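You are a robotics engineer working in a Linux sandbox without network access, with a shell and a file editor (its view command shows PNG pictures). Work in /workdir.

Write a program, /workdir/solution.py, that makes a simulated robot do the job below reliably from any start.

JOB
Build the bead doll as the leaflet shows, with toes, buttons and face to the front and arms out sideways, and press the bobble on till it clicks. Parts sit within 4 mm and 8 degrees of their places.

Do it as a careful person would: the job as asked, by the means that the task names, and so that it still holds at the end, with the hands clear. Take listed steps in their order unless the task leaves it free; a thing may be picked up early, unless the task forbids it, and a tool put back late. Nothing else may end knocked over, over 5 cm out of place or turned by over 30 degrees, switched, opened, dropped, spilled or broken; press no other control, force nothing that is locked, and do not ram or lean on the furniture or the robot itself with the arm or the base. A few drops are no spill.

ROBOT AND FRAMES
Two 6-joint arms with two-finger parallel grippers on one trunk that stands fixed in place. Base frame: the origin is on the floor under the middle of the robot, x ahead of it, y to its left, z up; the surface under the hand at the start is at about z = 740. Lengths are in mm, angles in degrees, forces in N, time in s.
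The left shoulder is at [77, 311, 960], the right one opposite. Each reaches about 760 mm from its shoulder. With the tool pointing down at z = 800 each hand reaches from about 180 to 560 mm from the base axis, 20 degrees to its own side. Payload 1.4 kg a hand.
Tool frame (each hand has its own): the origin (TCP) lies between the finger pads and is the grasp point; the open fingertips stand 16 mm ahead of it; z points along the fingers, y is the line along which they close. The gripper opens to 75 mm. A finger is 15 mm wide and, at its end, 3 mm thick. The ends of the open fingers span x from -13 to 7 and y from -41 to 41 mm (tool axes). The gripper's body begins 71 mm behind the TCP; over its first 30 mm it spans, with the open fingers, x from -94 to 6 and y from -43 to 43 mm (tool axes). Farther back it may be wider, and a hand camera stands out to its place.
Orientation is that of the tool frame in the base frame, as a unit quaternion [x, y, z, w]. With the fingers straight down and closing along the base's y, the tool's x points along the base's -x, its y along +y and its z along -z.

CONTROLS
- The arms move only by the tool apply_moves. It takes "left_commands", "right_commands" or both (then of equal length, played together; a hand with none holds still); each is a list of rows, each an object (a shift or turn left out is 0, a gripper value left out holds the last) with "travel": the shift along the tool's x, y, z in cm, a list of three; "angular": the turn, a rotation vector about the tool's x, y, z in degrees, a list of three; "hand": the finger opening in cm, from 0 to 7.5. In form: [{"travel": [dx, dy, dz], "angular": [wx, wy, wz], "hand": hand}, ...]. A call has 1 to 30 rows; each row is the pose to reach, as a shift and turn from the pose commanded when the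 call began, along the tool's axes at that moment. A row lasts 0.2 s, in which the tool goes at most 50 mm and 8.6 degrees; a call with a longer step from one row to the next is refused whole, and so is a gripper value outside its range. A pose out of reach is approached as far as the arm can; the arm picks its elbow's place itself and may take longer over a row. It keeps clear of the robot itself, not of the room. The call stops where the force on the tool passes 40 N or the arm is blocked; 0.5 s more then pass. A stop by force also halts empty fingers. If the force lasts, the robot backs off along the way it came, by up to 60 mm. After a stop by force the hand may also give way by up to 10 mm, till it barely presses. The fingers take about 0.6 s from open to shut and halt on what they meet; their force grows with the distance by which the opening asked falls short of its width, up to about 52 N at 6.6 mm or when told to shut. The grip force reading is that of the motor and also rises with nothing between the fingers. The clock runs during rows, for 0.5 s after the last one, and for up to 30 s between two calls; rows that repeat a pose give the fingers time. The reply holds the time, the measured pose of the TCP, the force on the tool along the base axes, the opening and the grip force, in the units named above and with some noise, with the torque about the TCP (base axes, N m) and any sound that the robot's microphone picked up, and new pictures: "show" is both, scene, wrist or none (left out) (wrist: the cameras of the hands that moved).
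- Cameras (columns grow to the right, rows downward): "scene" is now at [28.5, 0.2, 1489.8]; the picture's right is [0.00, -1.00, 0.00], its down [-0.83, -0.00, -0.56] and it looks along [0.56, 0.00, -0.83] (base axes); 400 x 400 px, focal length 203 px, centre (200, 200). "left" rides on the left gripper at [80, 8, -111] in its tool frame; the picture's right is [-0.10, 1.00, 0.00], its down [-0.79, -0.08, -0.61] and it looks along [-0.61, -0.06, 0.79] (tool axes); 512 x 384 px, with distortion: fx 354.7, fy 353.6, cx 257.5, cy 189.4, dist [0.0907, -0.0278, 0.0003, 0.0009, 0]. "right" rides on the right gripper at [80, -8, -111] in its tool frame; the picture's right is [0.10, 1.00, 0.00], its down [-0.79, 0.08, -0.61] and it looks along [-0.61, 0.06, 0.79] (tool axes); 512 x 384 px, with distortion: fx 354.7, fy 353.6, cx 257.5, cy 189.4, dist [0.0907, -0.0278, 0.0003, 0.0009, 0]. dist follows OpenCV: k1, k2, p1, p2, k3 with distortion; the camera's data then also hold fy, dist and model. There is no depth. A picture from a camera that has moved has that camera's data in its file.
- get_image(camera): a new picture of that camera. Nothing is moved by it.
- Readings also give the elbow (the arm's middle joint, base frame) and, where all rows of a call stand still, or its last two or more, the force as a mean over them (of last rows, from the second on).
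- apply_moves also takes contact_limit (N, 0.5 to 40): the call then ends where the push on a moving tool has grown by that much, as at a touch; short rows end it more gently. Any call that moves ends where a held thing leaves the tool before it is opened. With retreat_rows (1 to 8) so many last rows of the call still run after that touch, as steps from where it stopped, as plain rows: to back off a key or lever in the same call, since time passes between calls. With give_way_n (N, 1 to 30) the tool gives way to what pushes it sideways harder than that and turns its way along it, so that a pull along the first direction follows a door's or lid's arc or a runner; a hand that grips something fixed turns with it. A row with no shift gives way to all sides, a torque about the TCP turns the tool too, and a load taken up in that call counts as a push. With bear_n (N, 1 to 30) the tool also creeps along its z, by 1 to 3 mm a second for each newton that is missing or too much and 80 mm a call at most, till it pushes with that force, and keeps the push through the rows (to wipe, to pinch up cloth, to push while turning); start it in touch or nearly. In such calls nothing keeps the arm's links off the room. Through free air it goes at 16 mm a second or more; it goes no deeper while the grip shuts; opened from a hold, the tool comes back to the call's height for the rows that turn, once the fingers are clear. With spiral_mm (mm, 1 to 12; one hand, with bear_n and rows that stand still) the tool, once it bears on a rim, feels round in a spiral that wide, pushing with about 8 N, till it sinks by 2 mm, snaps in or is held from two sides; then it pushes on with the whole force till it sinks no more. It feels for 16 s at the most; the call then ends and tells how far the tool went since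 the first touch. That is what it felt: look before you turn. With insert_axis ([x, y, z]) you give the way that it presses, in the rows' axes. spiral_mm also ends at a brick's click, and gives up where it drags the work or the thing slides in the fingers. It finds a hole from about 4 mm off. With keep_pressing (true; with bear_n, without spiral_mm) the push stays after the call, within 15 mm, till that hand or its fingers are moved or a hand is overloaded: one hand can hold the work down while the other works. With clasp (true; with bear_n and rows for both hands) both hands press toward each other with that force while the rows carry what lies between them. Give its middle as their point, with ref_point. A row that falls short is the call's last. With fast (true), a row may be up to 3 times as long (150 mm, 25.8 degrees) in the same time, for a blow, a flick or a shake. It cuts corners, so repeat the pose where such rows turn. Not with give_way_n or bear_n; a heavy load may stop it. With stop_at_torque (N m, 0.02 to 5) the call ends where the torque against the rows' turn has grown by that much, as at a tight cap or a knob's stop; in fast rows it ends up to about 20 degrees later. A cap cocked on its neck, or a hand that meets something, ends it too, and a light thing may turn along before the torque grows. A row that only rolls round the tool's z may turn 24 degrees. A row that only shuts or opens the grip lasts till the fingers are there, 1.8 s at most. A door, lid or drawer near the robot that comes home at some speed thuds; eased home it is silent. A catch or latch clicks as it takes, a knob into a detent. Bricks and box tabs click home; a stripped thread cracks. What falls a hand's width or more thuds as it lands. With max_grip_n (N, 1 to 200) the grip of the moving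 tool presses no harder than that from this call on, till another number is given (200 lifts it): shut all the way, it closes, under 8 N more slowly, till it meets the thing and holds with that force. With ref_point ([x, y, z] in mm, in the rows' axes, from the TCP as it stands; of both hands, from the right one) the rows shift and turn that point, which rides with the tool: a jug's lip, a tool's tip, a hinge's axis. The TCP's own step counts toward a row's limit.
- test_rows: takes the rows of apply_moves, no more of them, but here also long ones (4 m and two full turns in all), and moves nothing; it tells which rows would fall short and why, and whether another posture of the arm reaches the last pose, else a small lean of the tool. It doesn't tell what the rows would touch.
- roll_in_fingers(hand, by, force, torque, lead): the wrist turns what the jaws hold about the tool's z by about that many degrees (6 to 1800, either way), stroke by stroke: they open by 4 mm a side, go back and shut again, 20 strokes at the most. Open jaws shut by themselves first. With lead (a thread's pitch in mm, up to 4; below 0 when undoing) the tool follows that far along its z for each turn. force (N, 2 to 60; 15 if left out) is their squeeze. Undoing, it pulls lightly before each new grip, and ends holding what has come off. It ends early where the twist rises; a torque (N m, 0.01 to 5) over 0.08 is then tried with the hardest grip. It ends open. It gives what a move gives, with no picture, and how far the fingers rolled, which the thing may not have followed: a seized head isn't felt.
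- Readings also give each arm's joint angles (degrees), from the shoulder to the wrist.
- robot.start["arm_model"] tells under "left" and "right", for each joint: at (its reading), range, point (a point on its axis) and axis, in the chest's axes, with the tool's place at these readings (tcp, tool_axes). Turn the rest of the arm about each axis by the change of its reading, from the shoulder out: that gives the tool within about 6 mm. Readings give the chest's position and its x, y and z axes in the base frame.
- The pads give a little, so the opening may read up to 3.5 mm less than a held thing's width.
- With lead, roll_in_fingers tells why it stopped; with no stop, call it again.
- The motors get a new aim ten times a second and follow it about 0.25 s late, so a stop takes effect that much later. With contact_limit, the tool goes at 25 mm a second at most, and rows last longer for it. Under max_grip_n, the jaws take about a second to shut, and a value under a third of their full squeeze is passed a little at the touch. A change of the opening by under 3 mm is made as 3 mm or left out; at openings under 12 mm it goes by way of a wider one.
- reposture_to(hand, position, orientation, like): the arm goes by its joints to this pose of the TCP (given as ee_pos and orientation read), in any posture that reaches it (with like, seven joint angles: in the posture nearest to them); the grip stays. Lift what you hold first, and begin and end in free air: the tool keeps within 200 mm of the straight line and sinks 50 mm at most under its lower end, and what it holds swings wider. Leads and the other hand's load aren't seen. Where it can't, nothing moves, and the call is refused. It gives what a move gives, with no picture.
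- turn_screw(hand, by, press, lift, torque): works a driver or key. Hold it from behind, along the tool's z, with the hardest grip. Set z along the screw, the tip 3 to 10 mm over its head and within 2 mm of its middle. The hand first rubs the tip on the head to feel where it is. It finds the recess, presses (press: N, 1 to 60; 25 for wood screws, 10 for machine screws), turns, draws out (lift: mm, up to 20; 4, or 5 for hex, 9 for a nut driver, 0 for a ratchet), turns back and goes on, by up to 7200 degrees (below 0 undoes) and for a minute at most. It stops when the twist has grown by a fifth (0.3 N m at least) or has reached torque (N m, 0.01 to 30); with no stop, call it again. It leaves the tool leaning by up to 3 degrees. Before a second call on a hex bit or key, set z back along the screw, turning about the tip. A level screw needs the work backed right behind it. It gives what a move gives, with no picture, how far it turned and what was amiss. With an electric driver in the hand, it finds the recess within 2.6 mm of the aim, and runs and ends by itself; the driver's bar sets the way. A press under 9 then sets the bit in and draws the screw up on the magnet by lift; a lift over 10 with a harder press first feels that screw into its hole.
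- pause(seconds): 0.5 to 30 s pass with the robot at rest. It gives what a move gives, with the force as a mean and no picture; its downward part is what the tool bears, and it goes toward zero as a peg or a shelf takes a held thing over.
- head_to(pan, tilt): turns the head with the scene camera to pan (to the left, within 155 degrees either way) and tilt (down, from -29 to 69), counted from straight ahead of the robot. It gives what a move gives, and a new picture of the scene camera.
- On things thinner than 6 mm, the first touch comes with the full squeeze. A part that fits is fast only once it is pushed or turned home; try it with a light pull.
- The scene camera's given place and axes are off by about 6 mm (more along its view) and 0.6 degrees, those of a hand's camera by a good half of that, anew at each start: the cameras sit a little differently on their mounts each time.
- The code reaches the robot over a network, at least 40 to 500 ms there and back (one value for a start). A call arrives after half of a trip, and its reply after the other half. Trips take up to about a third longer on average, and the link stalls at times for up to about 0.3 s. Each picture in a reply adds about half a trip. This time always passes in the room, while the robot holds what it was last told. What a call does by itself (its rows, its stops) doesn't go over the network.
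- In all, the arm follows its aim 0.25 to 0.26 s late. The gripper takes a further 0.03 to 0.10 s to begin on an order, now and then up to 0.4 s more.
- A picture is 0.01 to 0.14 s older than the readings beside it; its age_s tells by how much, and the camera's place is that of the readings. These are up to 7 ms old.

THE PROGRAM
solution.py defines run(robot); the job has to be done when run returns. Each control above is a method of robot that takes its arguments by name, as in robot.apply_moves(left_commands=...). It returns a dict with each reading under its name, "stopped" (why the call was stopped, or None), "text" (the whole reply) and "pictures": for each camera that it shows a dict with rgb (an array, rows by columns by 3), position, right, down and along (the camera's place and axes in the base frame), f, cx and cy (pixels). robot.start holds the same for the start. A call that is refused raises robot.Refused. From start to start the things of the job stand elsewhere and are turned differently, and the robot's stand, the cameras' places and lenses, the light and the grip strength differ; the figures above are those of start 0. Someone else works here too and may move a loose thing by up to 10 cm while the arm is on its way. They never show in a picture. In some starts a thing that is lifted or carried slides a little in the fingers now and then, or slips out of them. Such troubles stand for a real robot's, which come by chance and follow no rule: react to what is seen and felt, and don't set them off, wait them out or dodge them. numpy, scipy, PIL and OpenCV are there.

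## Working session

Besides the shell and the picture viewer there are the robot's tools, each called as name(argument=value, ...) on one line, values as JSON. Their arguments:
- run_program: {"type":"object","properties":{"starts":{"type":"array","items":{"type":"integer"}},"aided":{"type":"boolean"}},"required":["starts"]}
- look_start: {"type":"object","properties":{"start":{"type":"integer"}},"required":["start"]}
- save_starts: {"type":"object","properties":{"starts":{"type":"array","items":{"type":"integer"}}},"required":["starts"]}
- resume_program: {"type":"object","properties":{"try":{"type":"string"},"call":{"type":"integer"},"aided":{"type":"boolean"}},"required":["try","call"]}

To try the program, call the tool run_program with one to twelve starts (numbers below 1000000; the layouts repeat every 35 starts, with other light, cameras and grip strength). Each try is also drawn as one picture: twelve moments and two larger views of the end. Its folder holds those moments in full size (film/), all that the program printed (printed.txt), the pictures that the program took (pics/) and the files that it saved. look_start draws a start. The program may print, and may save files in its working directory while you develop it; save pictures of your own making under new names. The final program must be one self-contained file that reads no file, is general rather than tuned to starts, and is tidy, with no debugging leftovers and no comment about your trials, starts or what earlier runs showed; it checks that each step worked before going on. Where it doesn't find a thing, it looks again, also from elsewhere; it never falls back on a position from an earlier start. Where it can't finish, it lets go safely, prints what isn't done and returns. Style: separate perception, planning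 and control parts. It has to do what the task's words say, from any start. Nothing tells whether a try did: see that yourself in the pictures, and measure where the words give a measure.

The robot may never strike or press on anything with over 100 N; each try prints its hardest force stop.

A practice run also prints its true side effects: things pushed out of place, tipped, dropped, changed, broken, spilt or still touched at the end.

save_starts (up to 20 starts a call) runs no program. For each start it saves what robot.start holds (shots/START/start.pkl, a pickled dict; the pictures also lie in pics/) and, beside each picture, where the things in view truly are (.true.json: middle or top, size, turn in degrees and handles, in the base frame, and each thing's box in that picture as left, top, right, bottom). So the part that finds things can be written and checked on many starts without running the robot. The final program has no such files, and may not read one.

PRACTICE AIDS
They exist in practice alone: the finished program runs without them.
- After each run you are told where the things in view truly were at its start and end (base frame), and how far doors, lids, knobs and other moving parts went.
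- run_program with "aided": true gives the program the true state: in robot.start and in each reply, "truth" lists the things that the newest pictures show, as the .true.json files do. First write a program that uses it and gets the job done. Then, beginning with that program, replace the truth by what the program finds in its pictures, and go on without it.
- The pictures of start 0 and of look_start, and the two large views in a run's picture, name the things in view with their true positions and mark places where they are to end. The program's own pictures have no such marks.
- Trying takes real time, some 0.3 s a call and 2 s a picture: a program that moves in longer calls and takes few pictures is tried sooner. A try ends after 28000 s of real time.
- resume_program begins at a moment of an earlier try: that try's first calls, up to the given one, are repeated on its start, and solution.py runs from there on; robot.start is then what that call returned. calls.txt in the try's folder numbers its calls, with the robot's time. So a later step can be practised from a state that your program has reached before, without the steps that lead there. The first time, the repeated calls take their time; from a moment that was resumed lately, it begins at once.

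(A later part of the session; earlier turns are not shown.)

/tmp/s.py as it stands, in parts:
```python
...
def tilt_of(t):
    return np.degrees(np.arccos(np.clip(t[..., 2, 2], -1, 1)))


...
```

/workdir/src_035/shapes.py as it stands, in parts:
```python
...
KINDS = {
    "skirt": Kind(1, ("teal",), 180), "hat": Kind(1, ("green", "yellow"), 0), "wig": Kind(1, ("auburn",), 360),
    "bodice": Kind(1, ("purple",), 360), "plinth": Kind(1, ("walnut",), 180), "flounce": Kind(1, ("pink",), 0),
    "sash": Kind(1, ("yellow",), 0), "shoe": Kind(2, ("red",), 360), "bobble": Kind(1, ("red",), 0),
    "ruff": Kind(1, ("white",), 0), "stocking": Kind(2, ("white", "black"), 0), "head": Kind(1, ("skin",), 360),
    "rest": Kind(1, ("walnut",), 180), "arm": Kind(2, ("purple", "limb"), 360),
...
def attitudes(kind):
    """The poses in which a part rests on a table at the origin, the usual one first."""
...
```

```bash
cd /workdir; sed -n 258,378p src/scene.py; cat src/world.py
```

```text
            paint = window(self.kind_map(kind), corner - slack, 2 * (half + slack)) * free / 255
            for number, attitude in enumerate(attitudes(kind)[:None if tumbled else 1]):
                yaws = np.arange(0, 360 if number else KINDS[kind].period, 15.0) if number or kind in SHAPED else [0.0]
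                best = (0,)
                for turned in upright(TABLE * Z, yaws) @ attitude:
                    place = self.view @ self.laid(turned, point, centre)
                    mask = np.float32(silhouette(self.picture, place, bulk(kind), corner, (2 * half,) * 2))
                    _, score, _, at = cv2.minMaxLoc(cv2.matchTemplate(paint - 0.4 * free, mask, cv2.TM_CCORR))
                    if score > best[0]:
                        best = (score, turned, mask, *at)
                if best[0]:
                    _, turned, mask, column, row = best
                    mask = np.pad(mask, ((row, 2 * slack - row), (column, 2 * slack - column)))
                    around = cv2.dilate(mask, np.ones((half // 3 | 1,) * 2)) - mask
                    overlap = (mask * paint).sum() / ((mask * free).sum() + (around * paint).sum())
                    if overlap > 0.36 and (mask * free).sum() > 0.55 * mask.sum():
                        yield overlap, number > 0, self.laid(turned, point, centre + [column - slack, row - slack])


class Find:
    """A guess at a part, tried against several pictures, the first being the one it came from."""

    SHAKE = np.diag([1.3, 1.3, 1.3, 0.4, 0.4, 0.4]) ** 2

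    def __init__(self, kind, fallen, place, sightings, spread=None):
        self.kind, self.fallen, self.place, self.score, self.views = kind, fallen, place, 0.0, 0
        self.spread = resting_spread(kind, fallen, 4) if spread is None else spread
        spread, solids = in_own_axes(place, self.spread), plain(kind)
        for sighting in sightings:
            expected = sighting.view @ self.place
            if not sighting.shows(kind, expected):
                continue
            others = sighting.others()
            fit = Fit(sighting.picture, expected, spread + self.SHAKE, solids, others)
            if sighting.bears_out(kind, fit, others):
                information = np.linalg.solve(np.eye(6) + fit.information @ self.SHAKE, fit.information)
                gain = spread @ np.linalg.solve(np.eye(6) + information @ spread, information)
                self.place = nudged(self.place, gain @ step_between(expected, fit.place))
                spread = spread - gain @ spread
                merit = fit.count * (fit.quality - 0.35) + (fit.beyond_core(kind) / 3 if kind == "arm" else 0)
                self.score += merit * (0.85 if fallen else 1)
                self.views += 1
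            elif sighting.filled(kind, expected, others)[0] > 0.6:
                self.score -= 10
            if self.score <= 0:
                return

    @property
    def middle(self):
        return apply(self.place, middle_of(self.kind)[None])[0]


class Scene:
    """Everything that the hands' cameras have seen."""

    LANDMARKS = ("skirt", "hat", "wig", "bodice", "plinth", "flounce", "sash", "ruff")

    def __init__(self, start):
        self.world = World(start)
        self.table_samples = {side: [] for side in SIDES}

    def learn_light(self, side, data):
        self.table_samples[side].append(table_colour(data["rgb"]))

    def sighting(self, side, data, stance):
        white = np.median(np.vstack(self.table_samples[side]), axis=0)
        return Sighting(self.world, side, Picture(data, white), stance)

    def search(self, wanted, sightings, tumbled=(), haunts=None):
        """The best finds, so many of each kind at most, no two at one place. Haunts are further poses to try."""
        guesses = [(overlap, kind, fallen, place, sighting) for sighting in sightings for kind in wanted
                   for overlap, fallen, place in sighting.guesses(kind, kind in tumbled)]
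        finds = [Find(kind, False, place, sightings[-2:][::order], spread_of(1, 3, 3, 12)) for order in (1, -1)
                 for kind, places in (haunts or {}).items() for place in places
                 if all(body.misses or np.linalg.norm(body.place[:2, 3] - place[:2, 3]) > 8
                        for body in self.world.of_kind(kind))]
        for _, kind, fallen, place, source in sorted(guesses, key=lambda guess: -guess[0]):
            middle = apply(place, middle_of(kind)[None])[0]
            tried = [find for find in finds if find.kind == kind and np.linalg.norm(find.middle - middle) < 12]
            if sum(find.score > 0 for find in tried) < (8 if fallen else 3 if kind in SHAPED else 2):
                others = sorted(sightings, key=lambda s: (s is not source) * np.linalg.norm(s.camera[:3, 3] - middle))
                finds.append(Find(kind, fallen, place, others))
        chosen = []
        for find in sorted(finds, key=lambda find: (find.views < 2, -find.score)):
            if (find.score > 6 and sum(other.kind == find.kind for other in chosen) < wanted[find.kind]
                    and all(not self.clash(find, other) for other in chosen)):
                chosen.append(find)
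        return chosen

    @staticmethod
    def clash(a, b):
        """Whether two finds claim the same room. An arm may lie on other things."""
        if (a.kind == "arm") != (b.kind == "arm") and "bodice" not in (a.kind, b.kind):
            return False
        return np.linalg.norm(a.middle - b.middle) < (60 if {a.kind, b.kind} & {"plinth", "rest"} else 24)

    def calibrate(self, sightings):
        """Learn the arms' errors from the parts that are easiest to tell, picture by picture."""
        for sighting in sightings:
            sighting.take_in()
            wanted = {kind: 1 for kind in self.LANDMARKS if not any(body.kind == kind for body in sighting.fits)}
            for find in self.search(wanted, [sighting]):
                for body in self.world.of_kind(find.kind):
                    sighting.follow(body, find.place)
                if find.score > 10 and not any(body.kind == find.kind for body in sighting.fits):
                    body = self.world.add(find.kind, find.place, resting_spread(find.kind, False, 30))
                    sighting.follow(body, find.place)
        for body in self.world.bodies[::-1]:
            self.world.remove(body)
        self.world.covariance *= 4

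    def wanted(self):
        counts = {kind: KINDS[kind].count - sum(not body.lost for body in self.world.of_kind(kind)) for kind in KINDS}
        return {kind: count for kind, count in counts.items() if count > 0}

    def take_stock(self, sightings, tumbled=(), haunts=None):
        """Find the parts that are missing or have been moved, from pictures between which nothing has moved."""
        for sighting in sightings:
            sighting.enter()
        found = []
        for find in self.search(self.wanted(), sightings, ("arm", *tumbled), haunts):
from vision import *
# ---- begin
# ======================================================================================
# Perception, part 2: one Kalman filter for the errors of both arms and the poses of all parts
# ======================================================================================
def spread_of(across, upward, tilt, yaw):
    return np.diag([across, across, upward, tilt, tilt, yaw]) ** 2.0


def own_step(place):
    """The step of a pose along its own axes, for a shift of the room and a turn of it about the origin."""
    back = place[:3, :3].T
    return np.block([[back, -np.radians(back @ skew(place[:3, 3]))], [np.zeros((3, 3)), back]])


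class Body:
    """A part. Its pose is in the room's frame, or in the tool's frame while a hand holds it."""

    pegged = False  # DEV

    def __init__(self, kind, slot):
        self.kind, self.slot = kind, slot
        self.place = self.holder = None
        self.mounted = self.fallen = self.aloft = self.pegged = False
        self.width, self.lay, self.troubles = 0.0, np.eye(3), []
        self.corrections = self.empty_grips = 0
        self.forget()

    def forget(self):
        self.faced, self.examined, self.sought = self.kind not in MARKED, False, False
        self.votes, self.flipped_votes = np.zeros((2, len(YAWS)))
        self.seen_from, self.misses, self.seat, self.urgency = [], 0, None, 0.0

    @property
    def solids(self):
        return SHAPES[self.kind] if self.faced else plain(self.kind)

    @property
    def loose(self):
        return not (self.mounted or self.holder)

    @property
    def lost(self):
        return self.loose and self.misses > 0

    @property
    def front(self):
        """The likeliest turn from the part's frame to its front."""
        if self.faced:
            return 0.0
        return YAWS[np.where((YAWS % 180 == 0) | (self.kind != "bodice"), self.votes, -np.inf).argmax()]

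    @property
    def confirmed(self):
        """Seen from places far enough apart to rule out a look-alike at another height."""
        return not self.misses and len(self.seen_from) > 1 and np.ptp(self.seen_from, axis=0).max() > 40


class Calibration:
    """Where the tool and the camera of one arm truly are, given its joint readings."""

    BASE, OFFSET, SCALE, SAG, MOUNT, LOCAL = (slice(6 * k, 6 * k + 6) for k in range(6))
    SPREAD = np.array([6, 6, 6, 0.5, 0.8, 0.5, 0.6, 0.8, 0.8, 3.2, 2.4, 2.6, *[0.007] * 6,
                       0, 0.06, 0.1, 0.3, 0.5, 0.5, 2, 2, 4.5, 0.3, 0.3, 0.3, 0.07, 0.07, 0.1, 0.15, 0.15, 0.15])
    USUAL = np.array([20.0, 40.0, 70.0, 50.0, 90.0, 0.0])

    def __init__(self, start, side, first):
        self.chain = Chain(start, side)
        data = start["pictures"][side]
        axes = rotation(rotation_vector(np.c_[data["right"], data["down"], data["along"]]))
        self.nominal_mount = inverse(self.chain.tool) @ pose(data["position"], axes)
        self.values = np.zeros(len(self.SPREAD))
        self.values[4] = -1.0
        self.slot = slice(first, first + len(self.SPREAD))
        self.q, self.opening = self.chain.home, start[side + "_width"]

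    @classmethod
    def covariance(cls):
        """An offset of the wrist's pitch turns the hand about the fingertips more than it shifts them."""
        factor = np.diag(cls.SPREAD)
        factor[0, 9] = 4.0 * cls.SPREAD[9]
        return factor @ factor.T

    def bend(self, q):
        v = self.values
        return v[self.OFFSET] + v[self.SCALE] * (q - self.USUAL) + v[self.SAG] * self.chain.load(q) + v[self.LOCAL]

    def base(self):
        pivot = pose(self.chain.base)
        return nudged(pivot, self.values[self.BASE]) @ inverse(pivot)

    def mount(self):
        return nudged(self.nominal_mount, self.values[self.MOUNT])

    def tool(self, q=None):
        q = self.q if q is None else q
        return self.base() @ self.chain.pose(q + self.bend(q))

    def camera(self):
        return self.tool() @ self.mount()

    def posture(self, tools):
        """The joint readings at which the tool truly has these poses, and their room to the joints' limits."""
        q, room = self.chain.solve(inverse(self.base()) @ tools)
        near = np.minimum(room, self.chain.room(q) + 10) > 0
        q[near] -= self.bend(q[near] - self.bend(q[near]))
        return q, np.minimum(room, self.chain.room(q))

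    def twists(self, camera):
        """How the tool, or the camera, moves in the room with each value: shift at the origin, and turn."""
        def about(points, axes):
            return np.hstack([np.radians(np.cross(points, axes)), axes]).T

        def free(frame):
            axes = frame[:3, :3].T
            return np.hstack([np.hstack([axes, np.zeros((3, 3))]).T, about(frame[:3, 3], axes)])

        base = self.base()
        _, points, axes = self.chain.forward(self.q + self.bend(self.q))
        joints = about(apply(base, points), axes @ base[:3, :3].T)
        return np.hstack([free(base @ pose(self.chain.base)), joints, joints * (self.q - self.USUAL),
                          joints * self.chain.load(self.q), free(self.camera()) * camera, joints])


class World:
    FLOOR = np.diag([0.1, 0.1, 0.1, 0.4, 0.4, 0.4]) ** 2

    def __init__(self, start):
        size = len(Calibration.SPREAD)
        self.arms = {side: Calibration(start, side, k * size) for k, side in enumerate(SIDES)}
        self.covariance = np.kron(np.eye(2), Calibration.covariance())
        self.bodies = []

    def of_kind(self, kind):
        return [body for body in self.bodies if body.kind == kind]

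    def held_by(self, side):
        return next((body for body in self.bodies if body.holder == side), None)

    def pose_of(self, body):
        return body.place if body.holder is None else self.arms[body.holder].tool() @ body.place

    def add(self, kind, place, spread):
        size = len(self.covariance)
        self.covariance = np.pad(self.covariance, (0, 6))
        self.bodies.append(Body(kind, slice(size, size + 6)))
        self.put(self.bodies[-1], place, spread)
        return self.bodies[-1]

    def put(self, body, place, spread, holder=None):
        """Forget what was known of a part's pose. The spread is along the room's axes."""
        body.place, body.holder = place, holder
        self.covariance[body.slot] = self.covariance[:, body.slot] = 0
        self.loosen([body], spread)

    def remove(self, body):
        self.bodies.remove(body)
        keep = np.delete(np.arange(len(self.covariance)), body.slot)
        self.covariance = self.covariance[np.ix_(keep, keep)]
        for number, other in enumerate(self.bodies[::-1]):
            other.slot = slice(len(keep) - 6 * number - 6, len(keep) - 6 * number)

    def loosen(self, bodies, spread, frame=None):
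        """Some parts may have moved as one, about the first one's origin or along the axes of a frame."""
        frame = pose(self.pose_of(bodies[0])[:3, 3]) if frame is None else frame
        slope = np.zeros((len(self.covariance), 6))
        for body in bodies:
            slope[body.slot] = own_step(inverse(frame) @ self.pose_of(body))
        self.covariance += slope @ spread @ slope.T

    def transfer(self, body, holder):
        """A hand takes a part, or lets it go, without moving it."""
        arm, place = self.arms[holder or body.holder], self.pose_of(body)
        change = np.eye(len(self.covariance))
        change[body.slot, arm.slot] = (-1 if holder else 1) * own_step(place) @ arm.twists(False)
        self.covariance = change @ self.covariance @ change.T
        body.place, body.holder = inverse(arm.tool()) @ place if holder else place, holder

    def constrain(self, misfit, bodies, tolerances):
        """Take in that a function of these parts' poses is zero, within the tolerances."""
        now, slope = misfit(*[body.place for body in bodies]), np.zeros((len(tolerances), len(self.covariance)))
        for body in bodies:
            for column, step in enumerate(np.eye(6) * 0.01, body.slot.start):
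                places = [nudged(other.place, step) if other is body else other.place for other in bodies]
                slope[:, column] = (misfit(*places) - now) / 0.01
        gain = np.linalg.solve(slope @ self.covariance @ slope.T + np.diag(tolerances) ** 2, slope @ self.covariance).T
        self.correct(-gain @ now)
        self.covariance -= gain @ (slope @ self.covariance)

    def correct(self, change):
        for arm in self.arms.values():
            arm.values += change[arm.slot]
        for body in self.bodies:
            body.place = nudged(body.place, change[body.slot])

    def reframe(self, body, relative):
        """Move a part by a pose in its own frame, and keep what is known of its errors."""
        change = np.eye(len(self.covariance))
        change[body.slot, body.slot] = own_step(relative)
        body.place, self.covariance = body.place @ relative, change @ self.covariance @ change.T

    def spin(self, body, angle, doubt):
        """Turn a part's frame about its axis, to where its front has been found."""
        self.reframe(body, upright((0, 0, 0), angle))
        last = body.slot.stop - 1
        self.covariance[last] = self.covariance[:, last] = 0
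        self.covariance[last, last] = doubt ** 2

    def move_arm(self, side, q, opening):
        """The arm is at a new posture: the part of its error that no model explains has changed a little."""
        arm = self.arms[side]
        kept = np.exp(-(np.linalg.norm(q - arm.q) / 35) ** 1.3)
        local = np.arange(len(self.covariance))[arm.slot][arm.LOCAL]
        arm.values[arm.LOCAL] *= kept
        self.covariance[local] *= kept
        self.covariance[:, local] *= kept
        self.covariance[local, local] += (1 - kept ** 2) * arm.SPREAD[arm.LOCAL] ** 2
        arm.q, arm.opening = q, opening

    def slope(self, side, place, holder=None, slot=None):
        """How a pose seen by a camera changes with the state, as a step along its own axes."""
        to_own = own_step(place)
        slope = np.zeros((6, len(self.covariance)))
        slope[:, self.arms[side].slot] -= to_own @ self.arms[side].twists(True)
        if holder is not None:
            slope[:, self.arms[holder].slot] += to_own @ self.arms[holder].twists(False)
        if slot is not None:
            slope[:, slot] += np.eye(6)
        return slope

    def expect(self, side, body):
        """A part's pose in a camera's frame, and its slope. A body of None stands for that hand's fingers."""
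        if body is None:
            place, slope = self.arms[side].tool(), self.slope(side, self.arms[side].tool(), side)
        else:
            place, slope = self.pose_of(body), self.slope(side, self.pose_of(body), body.holder, body.slot)
        return inverse(self.arms[side].camera()) @ place, slope

    def spread_seen(self, side, body):
        place, slope = self.expect(side, body)
        return place, slope @ self.covariance @ slope.T + self.FLOOR

    def surprise(self, side, body, fit):
        """Squared Mahalanobis distance between a fit and what was expected."""
        place, spread = self.spread_seen(side, body)
        step = step_between(place, fit.place)
        return step @ np.linalg.solve(np.eye(6) + fit.information @ spread, fit.information @ step)

    def absorb(self, side, body, fit):
        """Update the state with a fit, relinearising once."""
        soften = np.linalg.inv(np.eye(6) + fit.information @ self.FLOOR)
        information, pull = soften @ fit.information, soften @ fit.pull
        done = np.zeros(len(self.covariance))
        for _ in range(2):
            place, slope = self.expect(side, body)
            shared = self.covariance @ slope.T
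            gain = shared @ np.linalg.inv(information @ slope @ shared + np.eye(6))
            change = gain @ (pull + information @ (step_between(place, fit.linearised) + slope @ done)) - done
            done += change
            self.correct(change)
        self.covariance -= gain @ (information @ slope @ self.covariance)
        self.covariance = (self.covariance + self.covariance.T) / 2
```

```bash
cd /workdir; cat w/plan.py w/far3.py w/cond.py w/lg.sh w/ed.py; grep -v "   look" runs/036_start168/log.txt | sed -n '/===== arm/,$p' | cut -c1-220 | head -70
```

```text
import sys; sys.path.insert(0,'/workdir/w')
from tr import *
from doll import *
import glob
def setup(n):
    for f in sorted((f for f in glob.glob('/workdir/runs/0[2-9]*_start*/state_3[0-9]_shoe.pkl') if int(f.split('_start')[1].split('/')[0])%35==n),reverse=True):
        import dev; B=dev.U(open(f,'rb')).load(); W=B.world
        for b in W.bodies: b.faced=True; b.misses=0
        return W,B.hands.parking
    runs=[r for r in glob.glob('/workdir/runs/01[23]_start*') if int(r.split('start')[1])%35==n]
    L=load(runs[0].split('/')[-1])[2] if runs else things(n)
    W=World(pickle.load(open(f'/workdir/shots/{n}/start.pkl','rb')))
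    for t in L:
        k,T=true_pose(t)
        if k=='arm' and T is None:
            T=upright((*t['centre'][:2],TABLE+max(0,t['centre'][2]-748)),t['yaw']+70)@attitudes('arm')[1]
        if T is not None: b=W.add(k,T,spread_of(1,1,1,1)); b.faced=True; b.fallen=bool(tilt_of(T)>20)
    if not W.of_kind('rest'):
        a=[b for b in W.of_kind('arm') if not b.fallen][0]; W.add('rest',upright([*(a.place@pose((-26,0,0)))[:2,3],TABLE],yaw_of(a.place)),spread_of(1,1,1,1))
    park={o:W.arms[o].posture(pose([230,470*(1 if o=='left' else -1),1030],tool_axes(20*(1 if o=='left' else -1),10))[None])[0][0] for o in SIDES}
    for o in SIDES: W.move_arm(o,park[o],75)
    return W,park
def hp(T): return f"h{bearing(-T[:3,0]*np.cos(0)+0*T[:3,2]) if False else wrap(bearing(T[:3,1])-90):.0f}p{np.degrees(np.arctan2(-T[2,0],-T[2,2])):.0f}"
import sys; sys.path.insert(0,'/workdir/w'); sys.path.insert(0,'/workdir/src')
import dev; from dev import *
class RR: pass
dev.R=RR()
B=U(open('/workdir/runs/035_start119/none_302.pkl','rb')).load()
W=B.world
b=[b for b in W.of_kind('stocking') if not b.mounted][0]
m=B.doll.plan(b,B.hands.parking); print(m and (m.cost,m.grasp.side,hp(b.place@m.grasp.grip),(b.place@m.grasp.grip@pose(PAD))[:3,3]))
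T=pose(b.place[:3,3]+Z*33,tool_axes(-10,57.5))@pose(-PAD)
t=time.time()
for dx in (-8,-2,0,2,4,8):
    try: q=B.hands.posture('left',shifted(T,X*dx)); print(dx,q,W.arms['left'].tool(q)[:3,3]-shifted(T,X*dx)[:3,3])
    except Trouble as e: print(dx,e)
print(time.time()-t)
import sys,glob,pickle; sys.path.insert(0,'/workdir/src')
from control import *
np.set_printoptions(precision=2,suppress=True,linewidth=200)
st=pickle.load(open('/workdir/shots/0/start.pkl','rb')); C=[Chain(st,s) for s in SIDES]
D=np.vstack([np.loadtxt(f) for f in glob.glob('/workdir/runs/03[56]*/twitch.txt')])
D=D[np.abs(D[:,8:14]).max(1)<3]
q,want,got=D[:,2:8],D[:,8:14],D[:,14:20]
err=np.zeros(len(D)); sv=np.zeros(len(D))
for i in range(len(D)):
    J=C[int(D[i,1])].jacobian(q[i]); err[i]=np.linalg.norm((J@(got[i]-want[i]))[:3])
    sv[i]=np.linalg.svd(J*np.array([1,1,1,8.7,8.7,8.7])[:,None],compute_uv=False)[-1]
bend=q[:,2]-13.75; sw=np.minimum(q[:,4],180-q[:,4])
np.savez('/workdir/w/cond.npz',q=q,want=want,got=got,err=err,sv=sv)
print(len(D))
bs=[0,15,20,25,30,40,60,90,180]; ss=[0,15,20,25,30,40,60,91]
print('bend\\swing',ss)
for a,b in zip(bs,bs[1:]):
    print(f'{a:3d}',*[ (lambda m: f'{m.sum():5d}:{np.sqrt((err[m]**2).mean()):4.1f}' if m.sum()>3 else ' '*10)((bend>=a)&(bend<b)&(sw>=c)&(sw<d)) for c,d in zip(ss,ss[1:])])
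e=[0,.1,.15,.2,.25,.3,.35,.4,.5,.6,.8,1,3]
for a,b in zip(e,e[1:]):
    m=(sv>=a)&(sv<b)
    if m.any(): print(a,m.sum(),np.sqrt((err[m]**2).mean()).round(1),np.median(err[m]).round(1),np.median(np.sin(np.radians(bend[m]))*np.sin(np.radians(sw[m]))).round(2))
#!/bin/bash
# usage: lg.sh run pattern
grep -v ' look \|^ ' /workdir/runs/$1/log.txt | grep -E "${2:-.}" | sed 's/ | w[0-9][^|]*//; s/ | plinth[^|]*//; s/  */ /g; s/\[ /[/g; s/\. / /g; s/\.\]/]/g; s/ ]/]/g' | cut -c1-${3:-170}
def sub(p,a,b):
    p='/workdir/src/'+p+'.py' if '.' not in p else p
    s=open(p).read(); assert s.count(a)==1,(p,a,s.count(a)); open(p,'w').write(s.replace(a,b))
[534] ===== arm cpu 135 wall 1512 pics 132 mem 261
[534] ===== arm cpu 135 wall 1512 pics 132 mem 261
[534] ===== arm cpu 152 wall 1533 pics 132 mem 261
[534] ===== arm cpu 152 wall 1533 pics 132 mem 261
[534] plan arm est [636.5 -57.4 791.6] y45.4 t1.0 | true [637.  -47.  791.4] y45 t1 | left w19.2 h5p58>h-97p59 cost 12.9 drop 0.0 to [301.4 -16.4 966.4] taker w8.4 h84p72
[551] before closing arm est [636.5 -57.4 791.6] y45.5 t1.0 | true [637.  -47.  791.4] y45 t1
[553] closed arm est [636.2 -57.5 791.5] y46.3 t1.3 | true [637.  -47.  792.4] y45 t1 | w18.9 inhand [ 7.   0.  15.2]
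[553] plan arm est [636.2 -57.5 791.5] y46.3 t1.3 | true [637.  -47.  792.4] y45 t1 | w18.9 inhand [ 7.   0.  15.2] | left w19.2 h5p57>h-95p47 cost 11.6 drop 0.0 to [346.1 111.6 961.3] taker w8.4 h85p83
[556] eased rest est [618.4 -75.7 739.9] y44.7 t0.1 | true [620. -65. 740.] y-135 t0 -0.14463674795933912
[563] lifted arm est [635.2 -57.8 826.6] y45.1 t1.6 | true [637.  -47.  827.4] y45 t2 | w18.9 inhand [ 7.3  0.1 14.7]
[563] plan arm est [635.2 -57.8 826.6] y45.1 t1.6 | true [637.  -47.  827.4] y45 t2 | w18.9 inhand [ 7.3  0.1 14.7] | left w19.2 h5p57>h-94p48 cost 11.6 drop 0.0 to [346.1 111.6 961.3] taker w8.4 h85p83
[581] before closing arm est [347.1 112.  962.1] y-50.1 t40.3 | true [360.0, 117.0, 955.0] y-56 t40 | w18.9 inhand [ 6.8  0.1 15.5]
[583] closed arm est [347.1 111.8 962.2] y-49.9 t40.4 | true [360.0, 117.0, 955.0] y-56 t40 | w6.7 inhand [-25.    9.6  19.5]
[595] handed over arm est [347.  111.7 962.3] y-49.9 t39.9 | true [360.0, 118.0, 956.0] y-58 t39 | w6.7 inhand [-24.9   9.6  19.4]
[595] plan arm est [347.  111.7 962.3] y-49.9 t39.9 | true [360.0, 118.0, 956.0] y-58 t39 | w6.7 inhand [-24.9   9.6  19.4] | right w8.4 h85p85>h101p73 cost 5.1 drop 0.0 to [504.2  57.9 890.8]
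[597] hover arm est [504.9  57.3 920.4] y-40.4 t1.6 | true [506.   70.  920.4] y-45 t2 | plinth est [484.3  75.4] y-39.5 true [484.0, 85.0] y-39 t0 | w6.7 inhand [-24.9   9.5  19.2]
[613] aligned arm est [503.7  57.5 906.1] y-39.6 t0.8 | true [505.9  66.9 907.4] y-44 t0 | plinth est [484.5  75.2] y-39.5 true [484.0, 85.0] y-39 t0 | w6.7 inhand [-26.1   8.6  20.8]
[623] entered arm est [505.   56.8 889.7] y-39.7 t1.0 | true [502.4  67.3 891.4] y-39 t1 | w6.7 inhand [-25.4   8.7  20.7] [ -7.8  21.4 -15.2]
[630] trouble  the right hand is held up
[630] trouble  a pose is out of the right arm's reach
[630] plan arm est [496.4  55.1 903.4] y-39.1 t3.3 | true [502.4  67.3 891.4] y-39 t1 | w6.7 inhand [-25.4   8.7  20.7] None
[630] trouble  there is no way to put the arm aside
[630] plan arm est [496.4  55.1 903.4] y-39.1 t3.3 | true [502.4  67.3 891.4] y-39 t1 | w6.7 inhand [-25.4   8.7  20.7] None
[630] trouble  there is no way to put the arm aside
[630] plan arm est [496.4  55.1 903.4] y-39.1 t3.3 | true [502.4  67.3 891.4] y-39 t1 | w6.7 inhand [-25.4   8.7  20.7] None
[630] trouble  there is no way to put the arm aside
[630] plan arm est [496.4  55.1 903.4] y-39.1 t3.3 | true [502.4  67.3 891.4] y-39 t1 | w6.7 inhand [-25.4   8.7  20.7] None
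[630] trouble  there is no way to put the arm aside
[630] plan arm est [496.4  55.1 903.4] y-39.1 t3.3 | true [502.4  67.3 891.4] y-39 t1 | w6.7 inhand [-25.4   8.7  20.7] None
[630] trouble  there is no way to put the arm aside
[630] plan arm est [496.4  55.1 903.4] y-39.1 t3.3 | true [502.4  67.3 891.4] y-39 t1 | w6.7 inhand [-25.4   8.7  20.7] None
[630] trouble  there is no way to put the arm aside
[630] plan arm est [496.4  55.1 903.4] y-39.1 t3.3 | true [502.4  67.3 891.4] y-39 t1 | w6.7 inhand [-25.4   8.7  20.7] None
[630] trouble  there is no way to put the arm aside
[630] plan arm est [496.4  55.1 903.4] y-39.1 t3.3 | true [502.4  67.3 891.4] y-39 t1 | w6.7 inhand [-25.4   8.7  20.7] None
[630] trouble  there is no way to put the arm aside
[630] plan arm est [496.4  55.1 903.4] y-39.1 t3.3 | true [502.4  67.3 891.4] y-39 t1 | w6.7 inhand [-25.4   8.7  20.7] None
[630] trouble  there is no way to put the arm aside
[630] plan arm est [496.4  55.1 903.4] y-39.1 t3.3 | true [502.4  67.3 891.4] y-39 t1 | w6.7 inhand [-25.4   8.7  20.7] None
[630] trouble  there is no way to put the arm aside
[630] plan arm est [496.4  55.1 903.4] y-39.1 t3.3 | true [502.4  67.3 891.4] y-39 t1 | w6.7 inhand [-25.4   8.7  20.7] None
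[630] trouble  there is no way to put the arm aside
[631] plan arm est [496.4  55.1 903.4] y-39.1 t3.3 | true [502.4  67.3 891.4] y-39 t1 | w6.7 inhand [-25.4   8.7  20.7] None
[633] UNDONE ['bodice', 'arm', 'ruff', 'head', 'wig', 'hat', 'bobble']
[633] END cpu 207 wall 1932 pics 150
```

```bash
cd /workdir; export OMP_NUM_THREADS=1 OPENBLAS_NUM_THREADS=1; cp -r src src_036; python w/cond.py; grep -v "   look" runs/036_start171/log.txt | sed -n '/===== bodice/,$p' | sed 's/ | plinth[^|]*//; s/  */ /g' | cut -c1-200 | head -50
```

```text
12471
bend\swing [0, 15, 20, 25, 30, 40, 60, 91]
  0                6: 9.6                                                41:17.4
 15               18: 6.2                                      7: 4.3    54: 4.4
 20                                                           16: 3.2    35: 4.3
 25                                                13: 2.6    93: 3.1    95: 2.7
 30               27: 2.9     4: 1.7     7: 1.3    29: 2.8   346: 3.0   230: 2.3
 40                4: 2.1    50: 2.5    24: 2.3    74: 1.9   441: 2.3  1735: 2.0
 60               20: 1.0     7: 2.1    32: 1.6    87: 1.6   771: 1.7  4416: 1.7
 90                          11: 2.0    27: 1.6    55: 1.9   838: 1.4  2854: 1.4
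0.1 3 26.9 27.2 0.08
0.15 5 22.7 19.3 0.1
0.2 10 19.3 18.2 0.13
0.25 9 16.3 13.8 0.16
0.3 12 11.6 7.8 0.19
0.35 11 8.8 4.7 0.09
0.4 30 6.6 4.2 0.24
0.5 68 3.5 1.9 0.3
0.6 231 3.1 1.8 0.35
0.8 501 2.7 1.7 0.42
1 11591 1.7 1.0 0.88
[452] ===== bodice cpu 128 wall 1240 pics 108 mem 264
[452] plan bodice est [ 379.9 -180. 739.8] y-177.0 t0.1 | true [ 380. -182. 740.] y-177 t0 | right w30.8 h-37p50>h85p50 cost 2.7 drop 0.0 to [457.4 76.8 871.2]
[467] before closing bodice est [ 379.9 -180. 739.9] y-177.0 t0.1 | true [ 380. -182. 740.] y-177 t0
[469] closed bodice est [ 379.3 -180.5 739.6] y176.9 t0.6 | true [ 380. -182. 740.] y177 t0 | w30.7 inhand [19. -0.1 26.5]
[469] plan bodice est [ 379.3 -180.5 739.6] y176.9 t0.6 | true [ 380. -182. 740.] y177 t0 | w30.7 inhand [19. -0.1 26.5] | right w30.8 h-37p50>h56p51 cost 7.9 drop 0.0 to [410. -65. 740.]
[473] lifted bodice est [ 379.3 -180.5 774.7] y177.6 t1.1 | true [ 379. -182. 775.] y177 t1 | w30.7 inhand [18.9 -0.1 27. ]
[473] plan bodice est [ 379.3 -180.5 774.7] y177.6 t1.1 | true [ 379. -182. 775.] y177 t1 | w30.7 inhand [18.9 -0.1 27. ] | right w30.8 h-36p50>h56p51 cost 7.9 drop 0.0 to [410. -65. 740.]
[475] hover bodice est [405.9 -70.2 773.3] y-91.1 t0.9 | true [407. -72. 773.] y-91 t1| w30.7 inhand [19. -0.1 26.4]
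[482] lowered bodice est [410. -65.4 741.7] y-90.5 t0.4 | true [410. -67. 742.] y-90 t1| w30.7 inhand [19. -0.1 26.4]
[488] released bodice est [411. -66.4 740. ] y-90.8 t0.0 | true [412. -68. 740.] y-91 t0
[493] plan bodice est [410.8 -66.3 740. ] y-90.8 t0.0 | true [412. -68. 740.] y-91 t0 | left w30.8 h-71p45>h-35p45 cost 1.2 drop 0.0 to [457.4 76.8 871.1]
[505] before closing bodice est [410.8 -66.4 740. ] y-90.7 t0.1 | true [412. -68. 740.] y-91 t0
[507] closed bodice est [410.4 -66.4 740.1] y-92.6 t0.5 | true [411. -69. 740.] y-93 t1 | w29.4 inhand [18.5 0.3 28.3]
[507] plan bodice est [410.4 -66.4 740.1] y-92.6 t0.5 | true [411. -69. 740.] y-93 t1 | w29.4 inhand [18.5 0.3 28.3] | left w30.8 h-71p44>h-33p45 cost 0.6 drop 0.0 to [457.4 76.8 871.1]
[511] lifted bodice est [408.7 -65.3 774.3] y-92.4 t0.9 | true [410. -67. 774.] y-93 t0 | w29.4 inhand [18.5 0.2 28.1]
[511] plan bodice est [408.7 -65.3 774.3] y-92.4 t0.9 | true [410. -67. 774.] y-93 t0 | w29.4 inhand [18.5 0.2 28.1] | left w30.8 h-71p44>h-33p45 cost 0.6 drop 0.0 to [457.4 76.8 871.1]
[513] trouble the left arm was stopped: stopped in row 9 (left hand): the held thing left the tool; the commanded pose is now the measured one
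[513] trouble the bodice has slipped out of the fingers
[513] search {'bodice': 1} [array([445.7, -12. , 757.5])]
[519] found bodice est [ 454.9 -168.5 753.7] y-99.0 t88.9 unfaced | true [468.0, -177.0, 755.0] y60 t90
[527] search {'bobble': 1} [array([ 467.4, -132.3, 749. ])]
[533] found bobble est [ 425.3 -158.9 740.2] y-0.0 t0.0 | true [425.0, -161.0, 750.0] y139 t116
[533] plan bodice est [ 452.9 -166. 754.5] y79.3 t89.9 | true [468.0, -177.0, 755.0] y60 t90 None
[533] plan bobble est [ 425.3 -158.9 740.2] y-0.0 t0.0 | true [425.0, -161.0, 750.0] y139 t116 | right w19.4 h-30p30>h80p30 cost 1.1 drop 0.0 to [320. 115. 740.]
[572] before closing bobble est [ 425.2 -159.2 740.3] y0.0 t0.0 | true [425.0, -161.0, 750.0] y139 t116
[574] closed bobble est [ 425.6 -160. 741.2] y-0.1 t0.0 | true [425.0, -162.0, 751.0] y142 t123 | w18.7 inhand [ 4.4 0.1 16.4]
[579] lifted bobble est [ 426.6 -160.9 775.8] y0.3 t1.7 | true [426.0, -162.0, 785.0] y142 t122 | w18.7 inhand [ 4.3 0.1 16.4]
[579] plan bobble est [ 426.6 -160.9 775.8] y0.3 t1.7 | true [426.0, -162.0, 785.0] y142 t122 | w18.7 inhand [ 4.3 0.1 16.4] | right w19.4 h-29p32>h61p30 cost 2.9 drop 2.0 to [320. 115. 740.]
[581] hover bobble est [315.8 104. 767.9] y89.2 t1.7 | true [317.0, 103.0, 777.0] y-129 t123| w18.7 inhand [ 4.6 0.1 16.2]
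[588] held up bobble est [316. 107.2 749. ] y89.7 t0.2 | true [317.0, 103.0, 777.0] y-129 t123 | w18.7 inhand [ 4.6 0.1 16.2]
[588] trouble the right hand is held up
[596] lifted bobble est [313.8 104.4 781.2] y90.3 t0.1 | true [316.0, 104.0, 790.0] y-128 t122 | w18.7 inhand [ 4.9 0.1 15.8]
[596] plan bobble est [313.8 104.4 781.2] y90.3 t0.1 | true [316.0, 104.0, 790.0] y-128 t122 | w18.7 inhand [ 4.9 0.1 15.8] | right w19.4 h62p30>h-9p30 cost 2.9 drop 2.0 to [380. -50. 740.]
[598] hover bobble est [373.4 -56. 770.5] y20.2 t1.4 | true [375.0, -57.0, 779.0] y162 t123| w18.7 inhand [ 5.2 0.1 15.3]
[612] lowered bobble est [379.2 -49.6 742.8] y20.4 t0.4 | true [382.0, -54.0, 751.0] y162 t122| w18.7 inhand [ 5.2 0.1 15.2]
[620] released bobble est [381.7 -51.7 740. ] y19.9 t0.0 | true [382.0, -53.0, 750.0] y161 t116
[623] plan bodice est [ 452.9 -166. 754.4] y79.5 t90.1 | true [468.0, -177.0, 755.0] y60 t90 None
[623] trouble no way was found to move the bodice
[625] plan bodice est [ 452.9 -166. 754.4] y79.5 t90.0 | true [468.0, -177.0, 755.0] y60 t90 None
[625] trouble no way was found to move the bodice
[628] plan bodice est [ 452.9 -166. 754.4] y79.5 t90.0 | true [468.0, -177.0, 755.0] y60 t90 None
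[628] trouble no way was found to move the bodice
[631] plan bodice est [ 452.9 -166. 754.4] y79.5 t90.0 | true [468.0, -177.0, 755.0] y60 t90 None
[631] trouble no way was found to move the bodice
[634] plan bodice est [ 452.9 -166. 754.4] y79.5 t90.0 | true [468.0, -177.0, 755.0] y60 t90 None
[634] trouble no way was found to move the bodice
[637] plan bodice est [ 452.9 -166. 754.4] y79.5 t90.0 | true [468.0, -177.0, 755.0] y60 t90 None
[637] trouble no way was found to move the bodice
[639] plan bodice est [ 452.8 -166. 754.4] y79.5 t90.0 | true [468.0, -177.0, 755.0] y60 t90 None
[639] trouble no way was found to move the bodice
```

```bash
cd /workdir; export OMP_NUM_THREADS=1 OPENBLAS_NUM_THREADS=1; cat w/armdbg.py; cat w/flip2.py | head -40; python - <<'E'
import sys; sys.path.insert(0,'src')
from shapes import *
np.set_printoptions(precision=2,suppress=True)
for k in KINDS: print(k,[(int(tilt_of(a)),a[2,:3].round(1).tolist()) for a in attitudes(k)])
E
ls runs/036_start171/z | tr '\n' ' ' | tail -c 600; ls runs/036_start171/pics | tail -30 | tr '\n' ' '
```

```text
import sys; sys.path.insert(0,'/workdir/w')
from fake import *
np.set_printoptions(precision=1,suppress=True,linewidth=200)
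def upto(n,kind):
    B=make(n); D=B.doll; W=B.world
    for step in STEPS:
        if step.kind==kind: break
        for b in W.of_kind(step.kind):
            b.place=D.goals(b)[0].place; b.mounted=True; b.fallen=False
    return B
if __name__=='__main__':
  for n in map(int,sys.argv[1:]):
    B=upto(n,'arm' ); D=B.doll; W=B.world
    print('layout',n,'plinth',D.plinth.place[:2,3],round(yaw_of(D.plinth.place)),'rest',W.of_kind('rest')[0].place[:2,3],round(yaw_of(W.of_kind('rest')[0].place)))
    for b in W.of_kind('arm'):
        J=Journey(W,b,D.departure(b),D.goals(b),B.hands.parking)
        s=J.exact(J.start); nh=len(HOLDS['arm']); nc=len(J.tools)//nh
        print(' arm',b.place[:3,3],round(yaw_of(b.place)),round(tilt_of(b.place)),b.place[2,:3],'start',[[int(np.isfinite(s[k,h*nc:(h+1)*nc]).sum()) for h in range(nh)] for k in range(2)],end=' ')
        out=[]
        for g in D.goals(b):
            J=Journey(W,b,D.departure(b),[g],B.hands.parking); m=J.solve(); r=Relay(J).solve(); out.append((m and round(float(m.cost),1), r and round(float(r.cost),1)))
        print(out)
import json,glob
def picture(run,call):
    k=sum('show' in l for l in open(f'/workdir/runs/{run}/moves.txt').readlines()[:call])
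    fs=sorted((int(f.split('/')[-1].split('_')[0]),f) for f in glob.glob(f'/workdir/runs/{run}/pics/*.json')); f=[f for n,f in fs if n][k-1]
    d=json.load(open(f)); d['rgb']=cv2.imread(f[:-4]+'png')[...,::-1]; return f.split('_')[-1][:-5],d
def replay(run,call,state=None):
    st=max((int(f.split('state_')[1].split('_')[0]),f) for f in glob.glob(f'/workdir/runs/{run}/state_*') if int(f.split('state_')[1].split('_')[0])<=(state or call))[1]
    B=dev.U(open(st,'rb')).load(); W=B.world; side,d=picture(run,call)
    l=open(f'/workdir/runs/{run}/moves.txt').readlines()[call-1]; w=float(l.split(']')[2].split()[0])
    T=pose(d['position'],rotation(rotation_vector(np.c_[d['right'],d['down'],d['along']])))@inverse(W.arms[side].nominal_mount); q=W.arms[side].chain.solve(T)[0]
    S=B.scene.sighting(side,d,{side:(q,w),opposite(side):(B.hands.parking[opposite(side)],75.)}); S.enter(); S.follow_fingers(); return B,S
from armdbg import *
import re
run='030_start0'
def looks(lo,hi):
    return [int(m[1]) for l in open(f'/workdir/runs/{run}/log.txt') for m in [re.match(r'\[(\d+)\]\s+look',l)] if m and lo<=int(m[1])<=hi]
for lo,hi,P in ((918,940,upright((365,-109,740),120)),(965,988,upright((365,-110,740),90))):
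    votes=None
    for c in looks(lo,hi):
        B,S=replay(run,c,763); W=B.world; b=W.of_kind('head')[0]; b.forget()
        W.put(b,P,spread_of(3,.2,.2,.1))
        if votes is not None: b.votes,b.flipped_votes=votes
        B.scene.take_in([S])
        print(c,b in S.fits,round(b.votes.max(),1),round(b.flipped_votes.max(),1),b.faced,b.fallen,round(yaw_of(b.place)),round(tilt_of(b.place)))
        votes=b.votes,b.flipped_votes
        if b.fallen:
            m=B.doll.plan(b,B.hands.parking); print(m and (m.cost,hp(b.place@m.grasp.grip),hp(m.place@m.grasp.grip),tilt_of(m.place),bool(m.taker))); break
for c in (1015,1018,1045,1094):
    B,S=replay('030_start14',c,1045); W=B.world; b=W.of_kind('wig')[0]; B.scene.take_in([S]); print(c,b in S.fits,yaw_of(b.place))
skirt [(0, [0.0, 0.0, 1.0]), (99, [-0.8, 0.6, -0.2])]
hat [(0, [0.0, 0.0, 1.0]), (180, [0.0, 0.0, -1.0])]
wig [(0, [0.0, 0.0, 1.0]), (178, [0.0, -0.0, -1.0]), (112, [0.1, -0.9, -0.4]), (61, [0.0, 0.9, 0.5]), (115, [0.6, 0.7, -0.4]), (115, [-0.6, 0.7, -0.4])]
bodice [(0, [0.0, 0.0, 1.0]), (89, [-0.3, 1.0, 0.0]), (89, [-0.3, -1.0, 0.0]), (180, [0.0, 0.0, -1.0]), (97, [-1.0, 0.0, -0.1]), (97, [1.0, 0.0, -0.1])]
plinth [(0, [0.0, 0.0, 1.0])]
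flounce [(0, [0.0, 0.0, 1.0]), (180, [0.0, 0.0, -1.0]), (90, [0.5, -0.9, -0.0])]
sash [(0, [0.0, 0.0, 1.0]), (180, [0.0, 0.0, -1.0]), (89, [-0.5, 0.9, 0.0])]
shoe [(0, [0.0, 0.0, 1.0]), (178, [-0.0, 0.0, -1.0]), (90, [1.0, 0.0, 0.0]), (90, [-1.0, 0.0, 0.0]), (90, [-0.1, -1.0, 0.0])]
bobble [(0, [0.0, 0.0, 1.0])]
ruff [(0, [0.0, 0.0, 1.0]), (180, [0.0, 0.0, -1.0])]
stocking [(0, [0.0, 0.0, 1.0]), (90, [-0.4, -0.9, -0.0])]
head [(0, [0.0, 0.0, 1.0]), (180, [0.0, 0.0, -1.0]), (123, [0.5, 0.6, -0.6]), (76, [0.5, -0.9, 0.2])]
rest [(0, [0.0, 0.0, 1.0])]
arm [(1, [-0.0, 0.0, 1.0]), (96, [-0.4, -0.9, -0.1]), (96, [-0.4, 0.9, -0.1]), (62, [0.7, 0.5, 0.5]), (62, [0.7, -0.5, 0.5])]
3.png 0348.png 0353.png 0357.png 0360.png 0365.png 0367.png 0370.png 0372.png 0373.png 0380.png 0392.png 0406.png 0410.png 0413.png 0415.png 0419.png 0421.png 0424.png 0426.png 0427.png 0432.png 0446.png 0452.png 0457.png 0460.png 0467.png 0469.png 0473.png 0475.png 0481.png 0488.png 0493.png 0498.png 0502.png 0505.png 0507.png 0511.png 0516.png 0519.png 0521.png 0524.png 0527.png 0529.png 0533.png 0537.png 0540.png 0551.png 0570.png 0574.png 0579.png 0581.png 0596.png 0598.png 0607.png 0620.png 0623.png 0625.png 0628.png 0631.png 0634.png 0637.png 0639.png 0642.png 0646.png 0648.png 0651.png 650_right.json 650_right.png 652_right.json 652_right.png 661_right.json 661_right.png 674_right.json 674_right.png 678_right.json 678_right.png 680_right.json 680_right.png 683_left.json 683_left.png 686_right.json 686_right.png 689_left.json 689_left.png 693_right.json 693_right.png 695_right.json 695_right.png 698_left.json 698_left.png 702_right.json 702_right.png 704_right.json 704_right.png 708_left.json 708_left.png 
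```

```bash
cd /workdir; export OMP_NUM_THREADS=1 OPENBLAS_NUM_THREADS=1; cat w/zs.py w/cs.py; python w/zs.py 036_start171 524 634 6
```

```text
import sys,glob,cv2,numpy as np
run,a,b=sys.argv[1],int(sys.argv[2]),int(sys.argv[3]); n=int(sys.argv[4]) if len(sys.argv)>4 else 4
ims=[cv2.imread(f) for f in sorted(glob.glob(f'/workdir/runs/{run}/z/*.png')) if a<=int(f[-8:-4])<=b]
while len(ims)%n: ims.append(ims[0]*0)
cv2.imwrite('/workdir/w/a.png',np.vstack([np.hstack(ims[i:i+n]) for i in range(0,len(ims),n)]))
import sys,glob,cv2,numpy as np
run,a,b=sys.argv[1],int(sys.argv[2]),int(sys.argv[3]); n=int(sys.argv[4]) if len(sys.argv)>4 else 6
fs=sorted((int(f.split('/')[-1].split('_')[0]),f) for f in glob.glob(f'/workdir/runs/{run}/pics/*.png'))
w=1500//n; ims=[]
for k,f in fs:
    if a<=k<=b:
        im=cv2.resize(cv2.imread(f),(w,w*3//4),interpolation=cv2.INTER_AREA); cv2.putText(im,f"{k}{f.split('_')[-1][0]}",(3,14),0,.5,(0,255,255)); ims.append(im)
while len(ims)%n: ims.append(ims[0]*0)
cv2.imwrite('/workdir/w/a.png',np.vstack([np.hstack(ims[i:i+n]) for i in range(0,len(ims),n)]))
```

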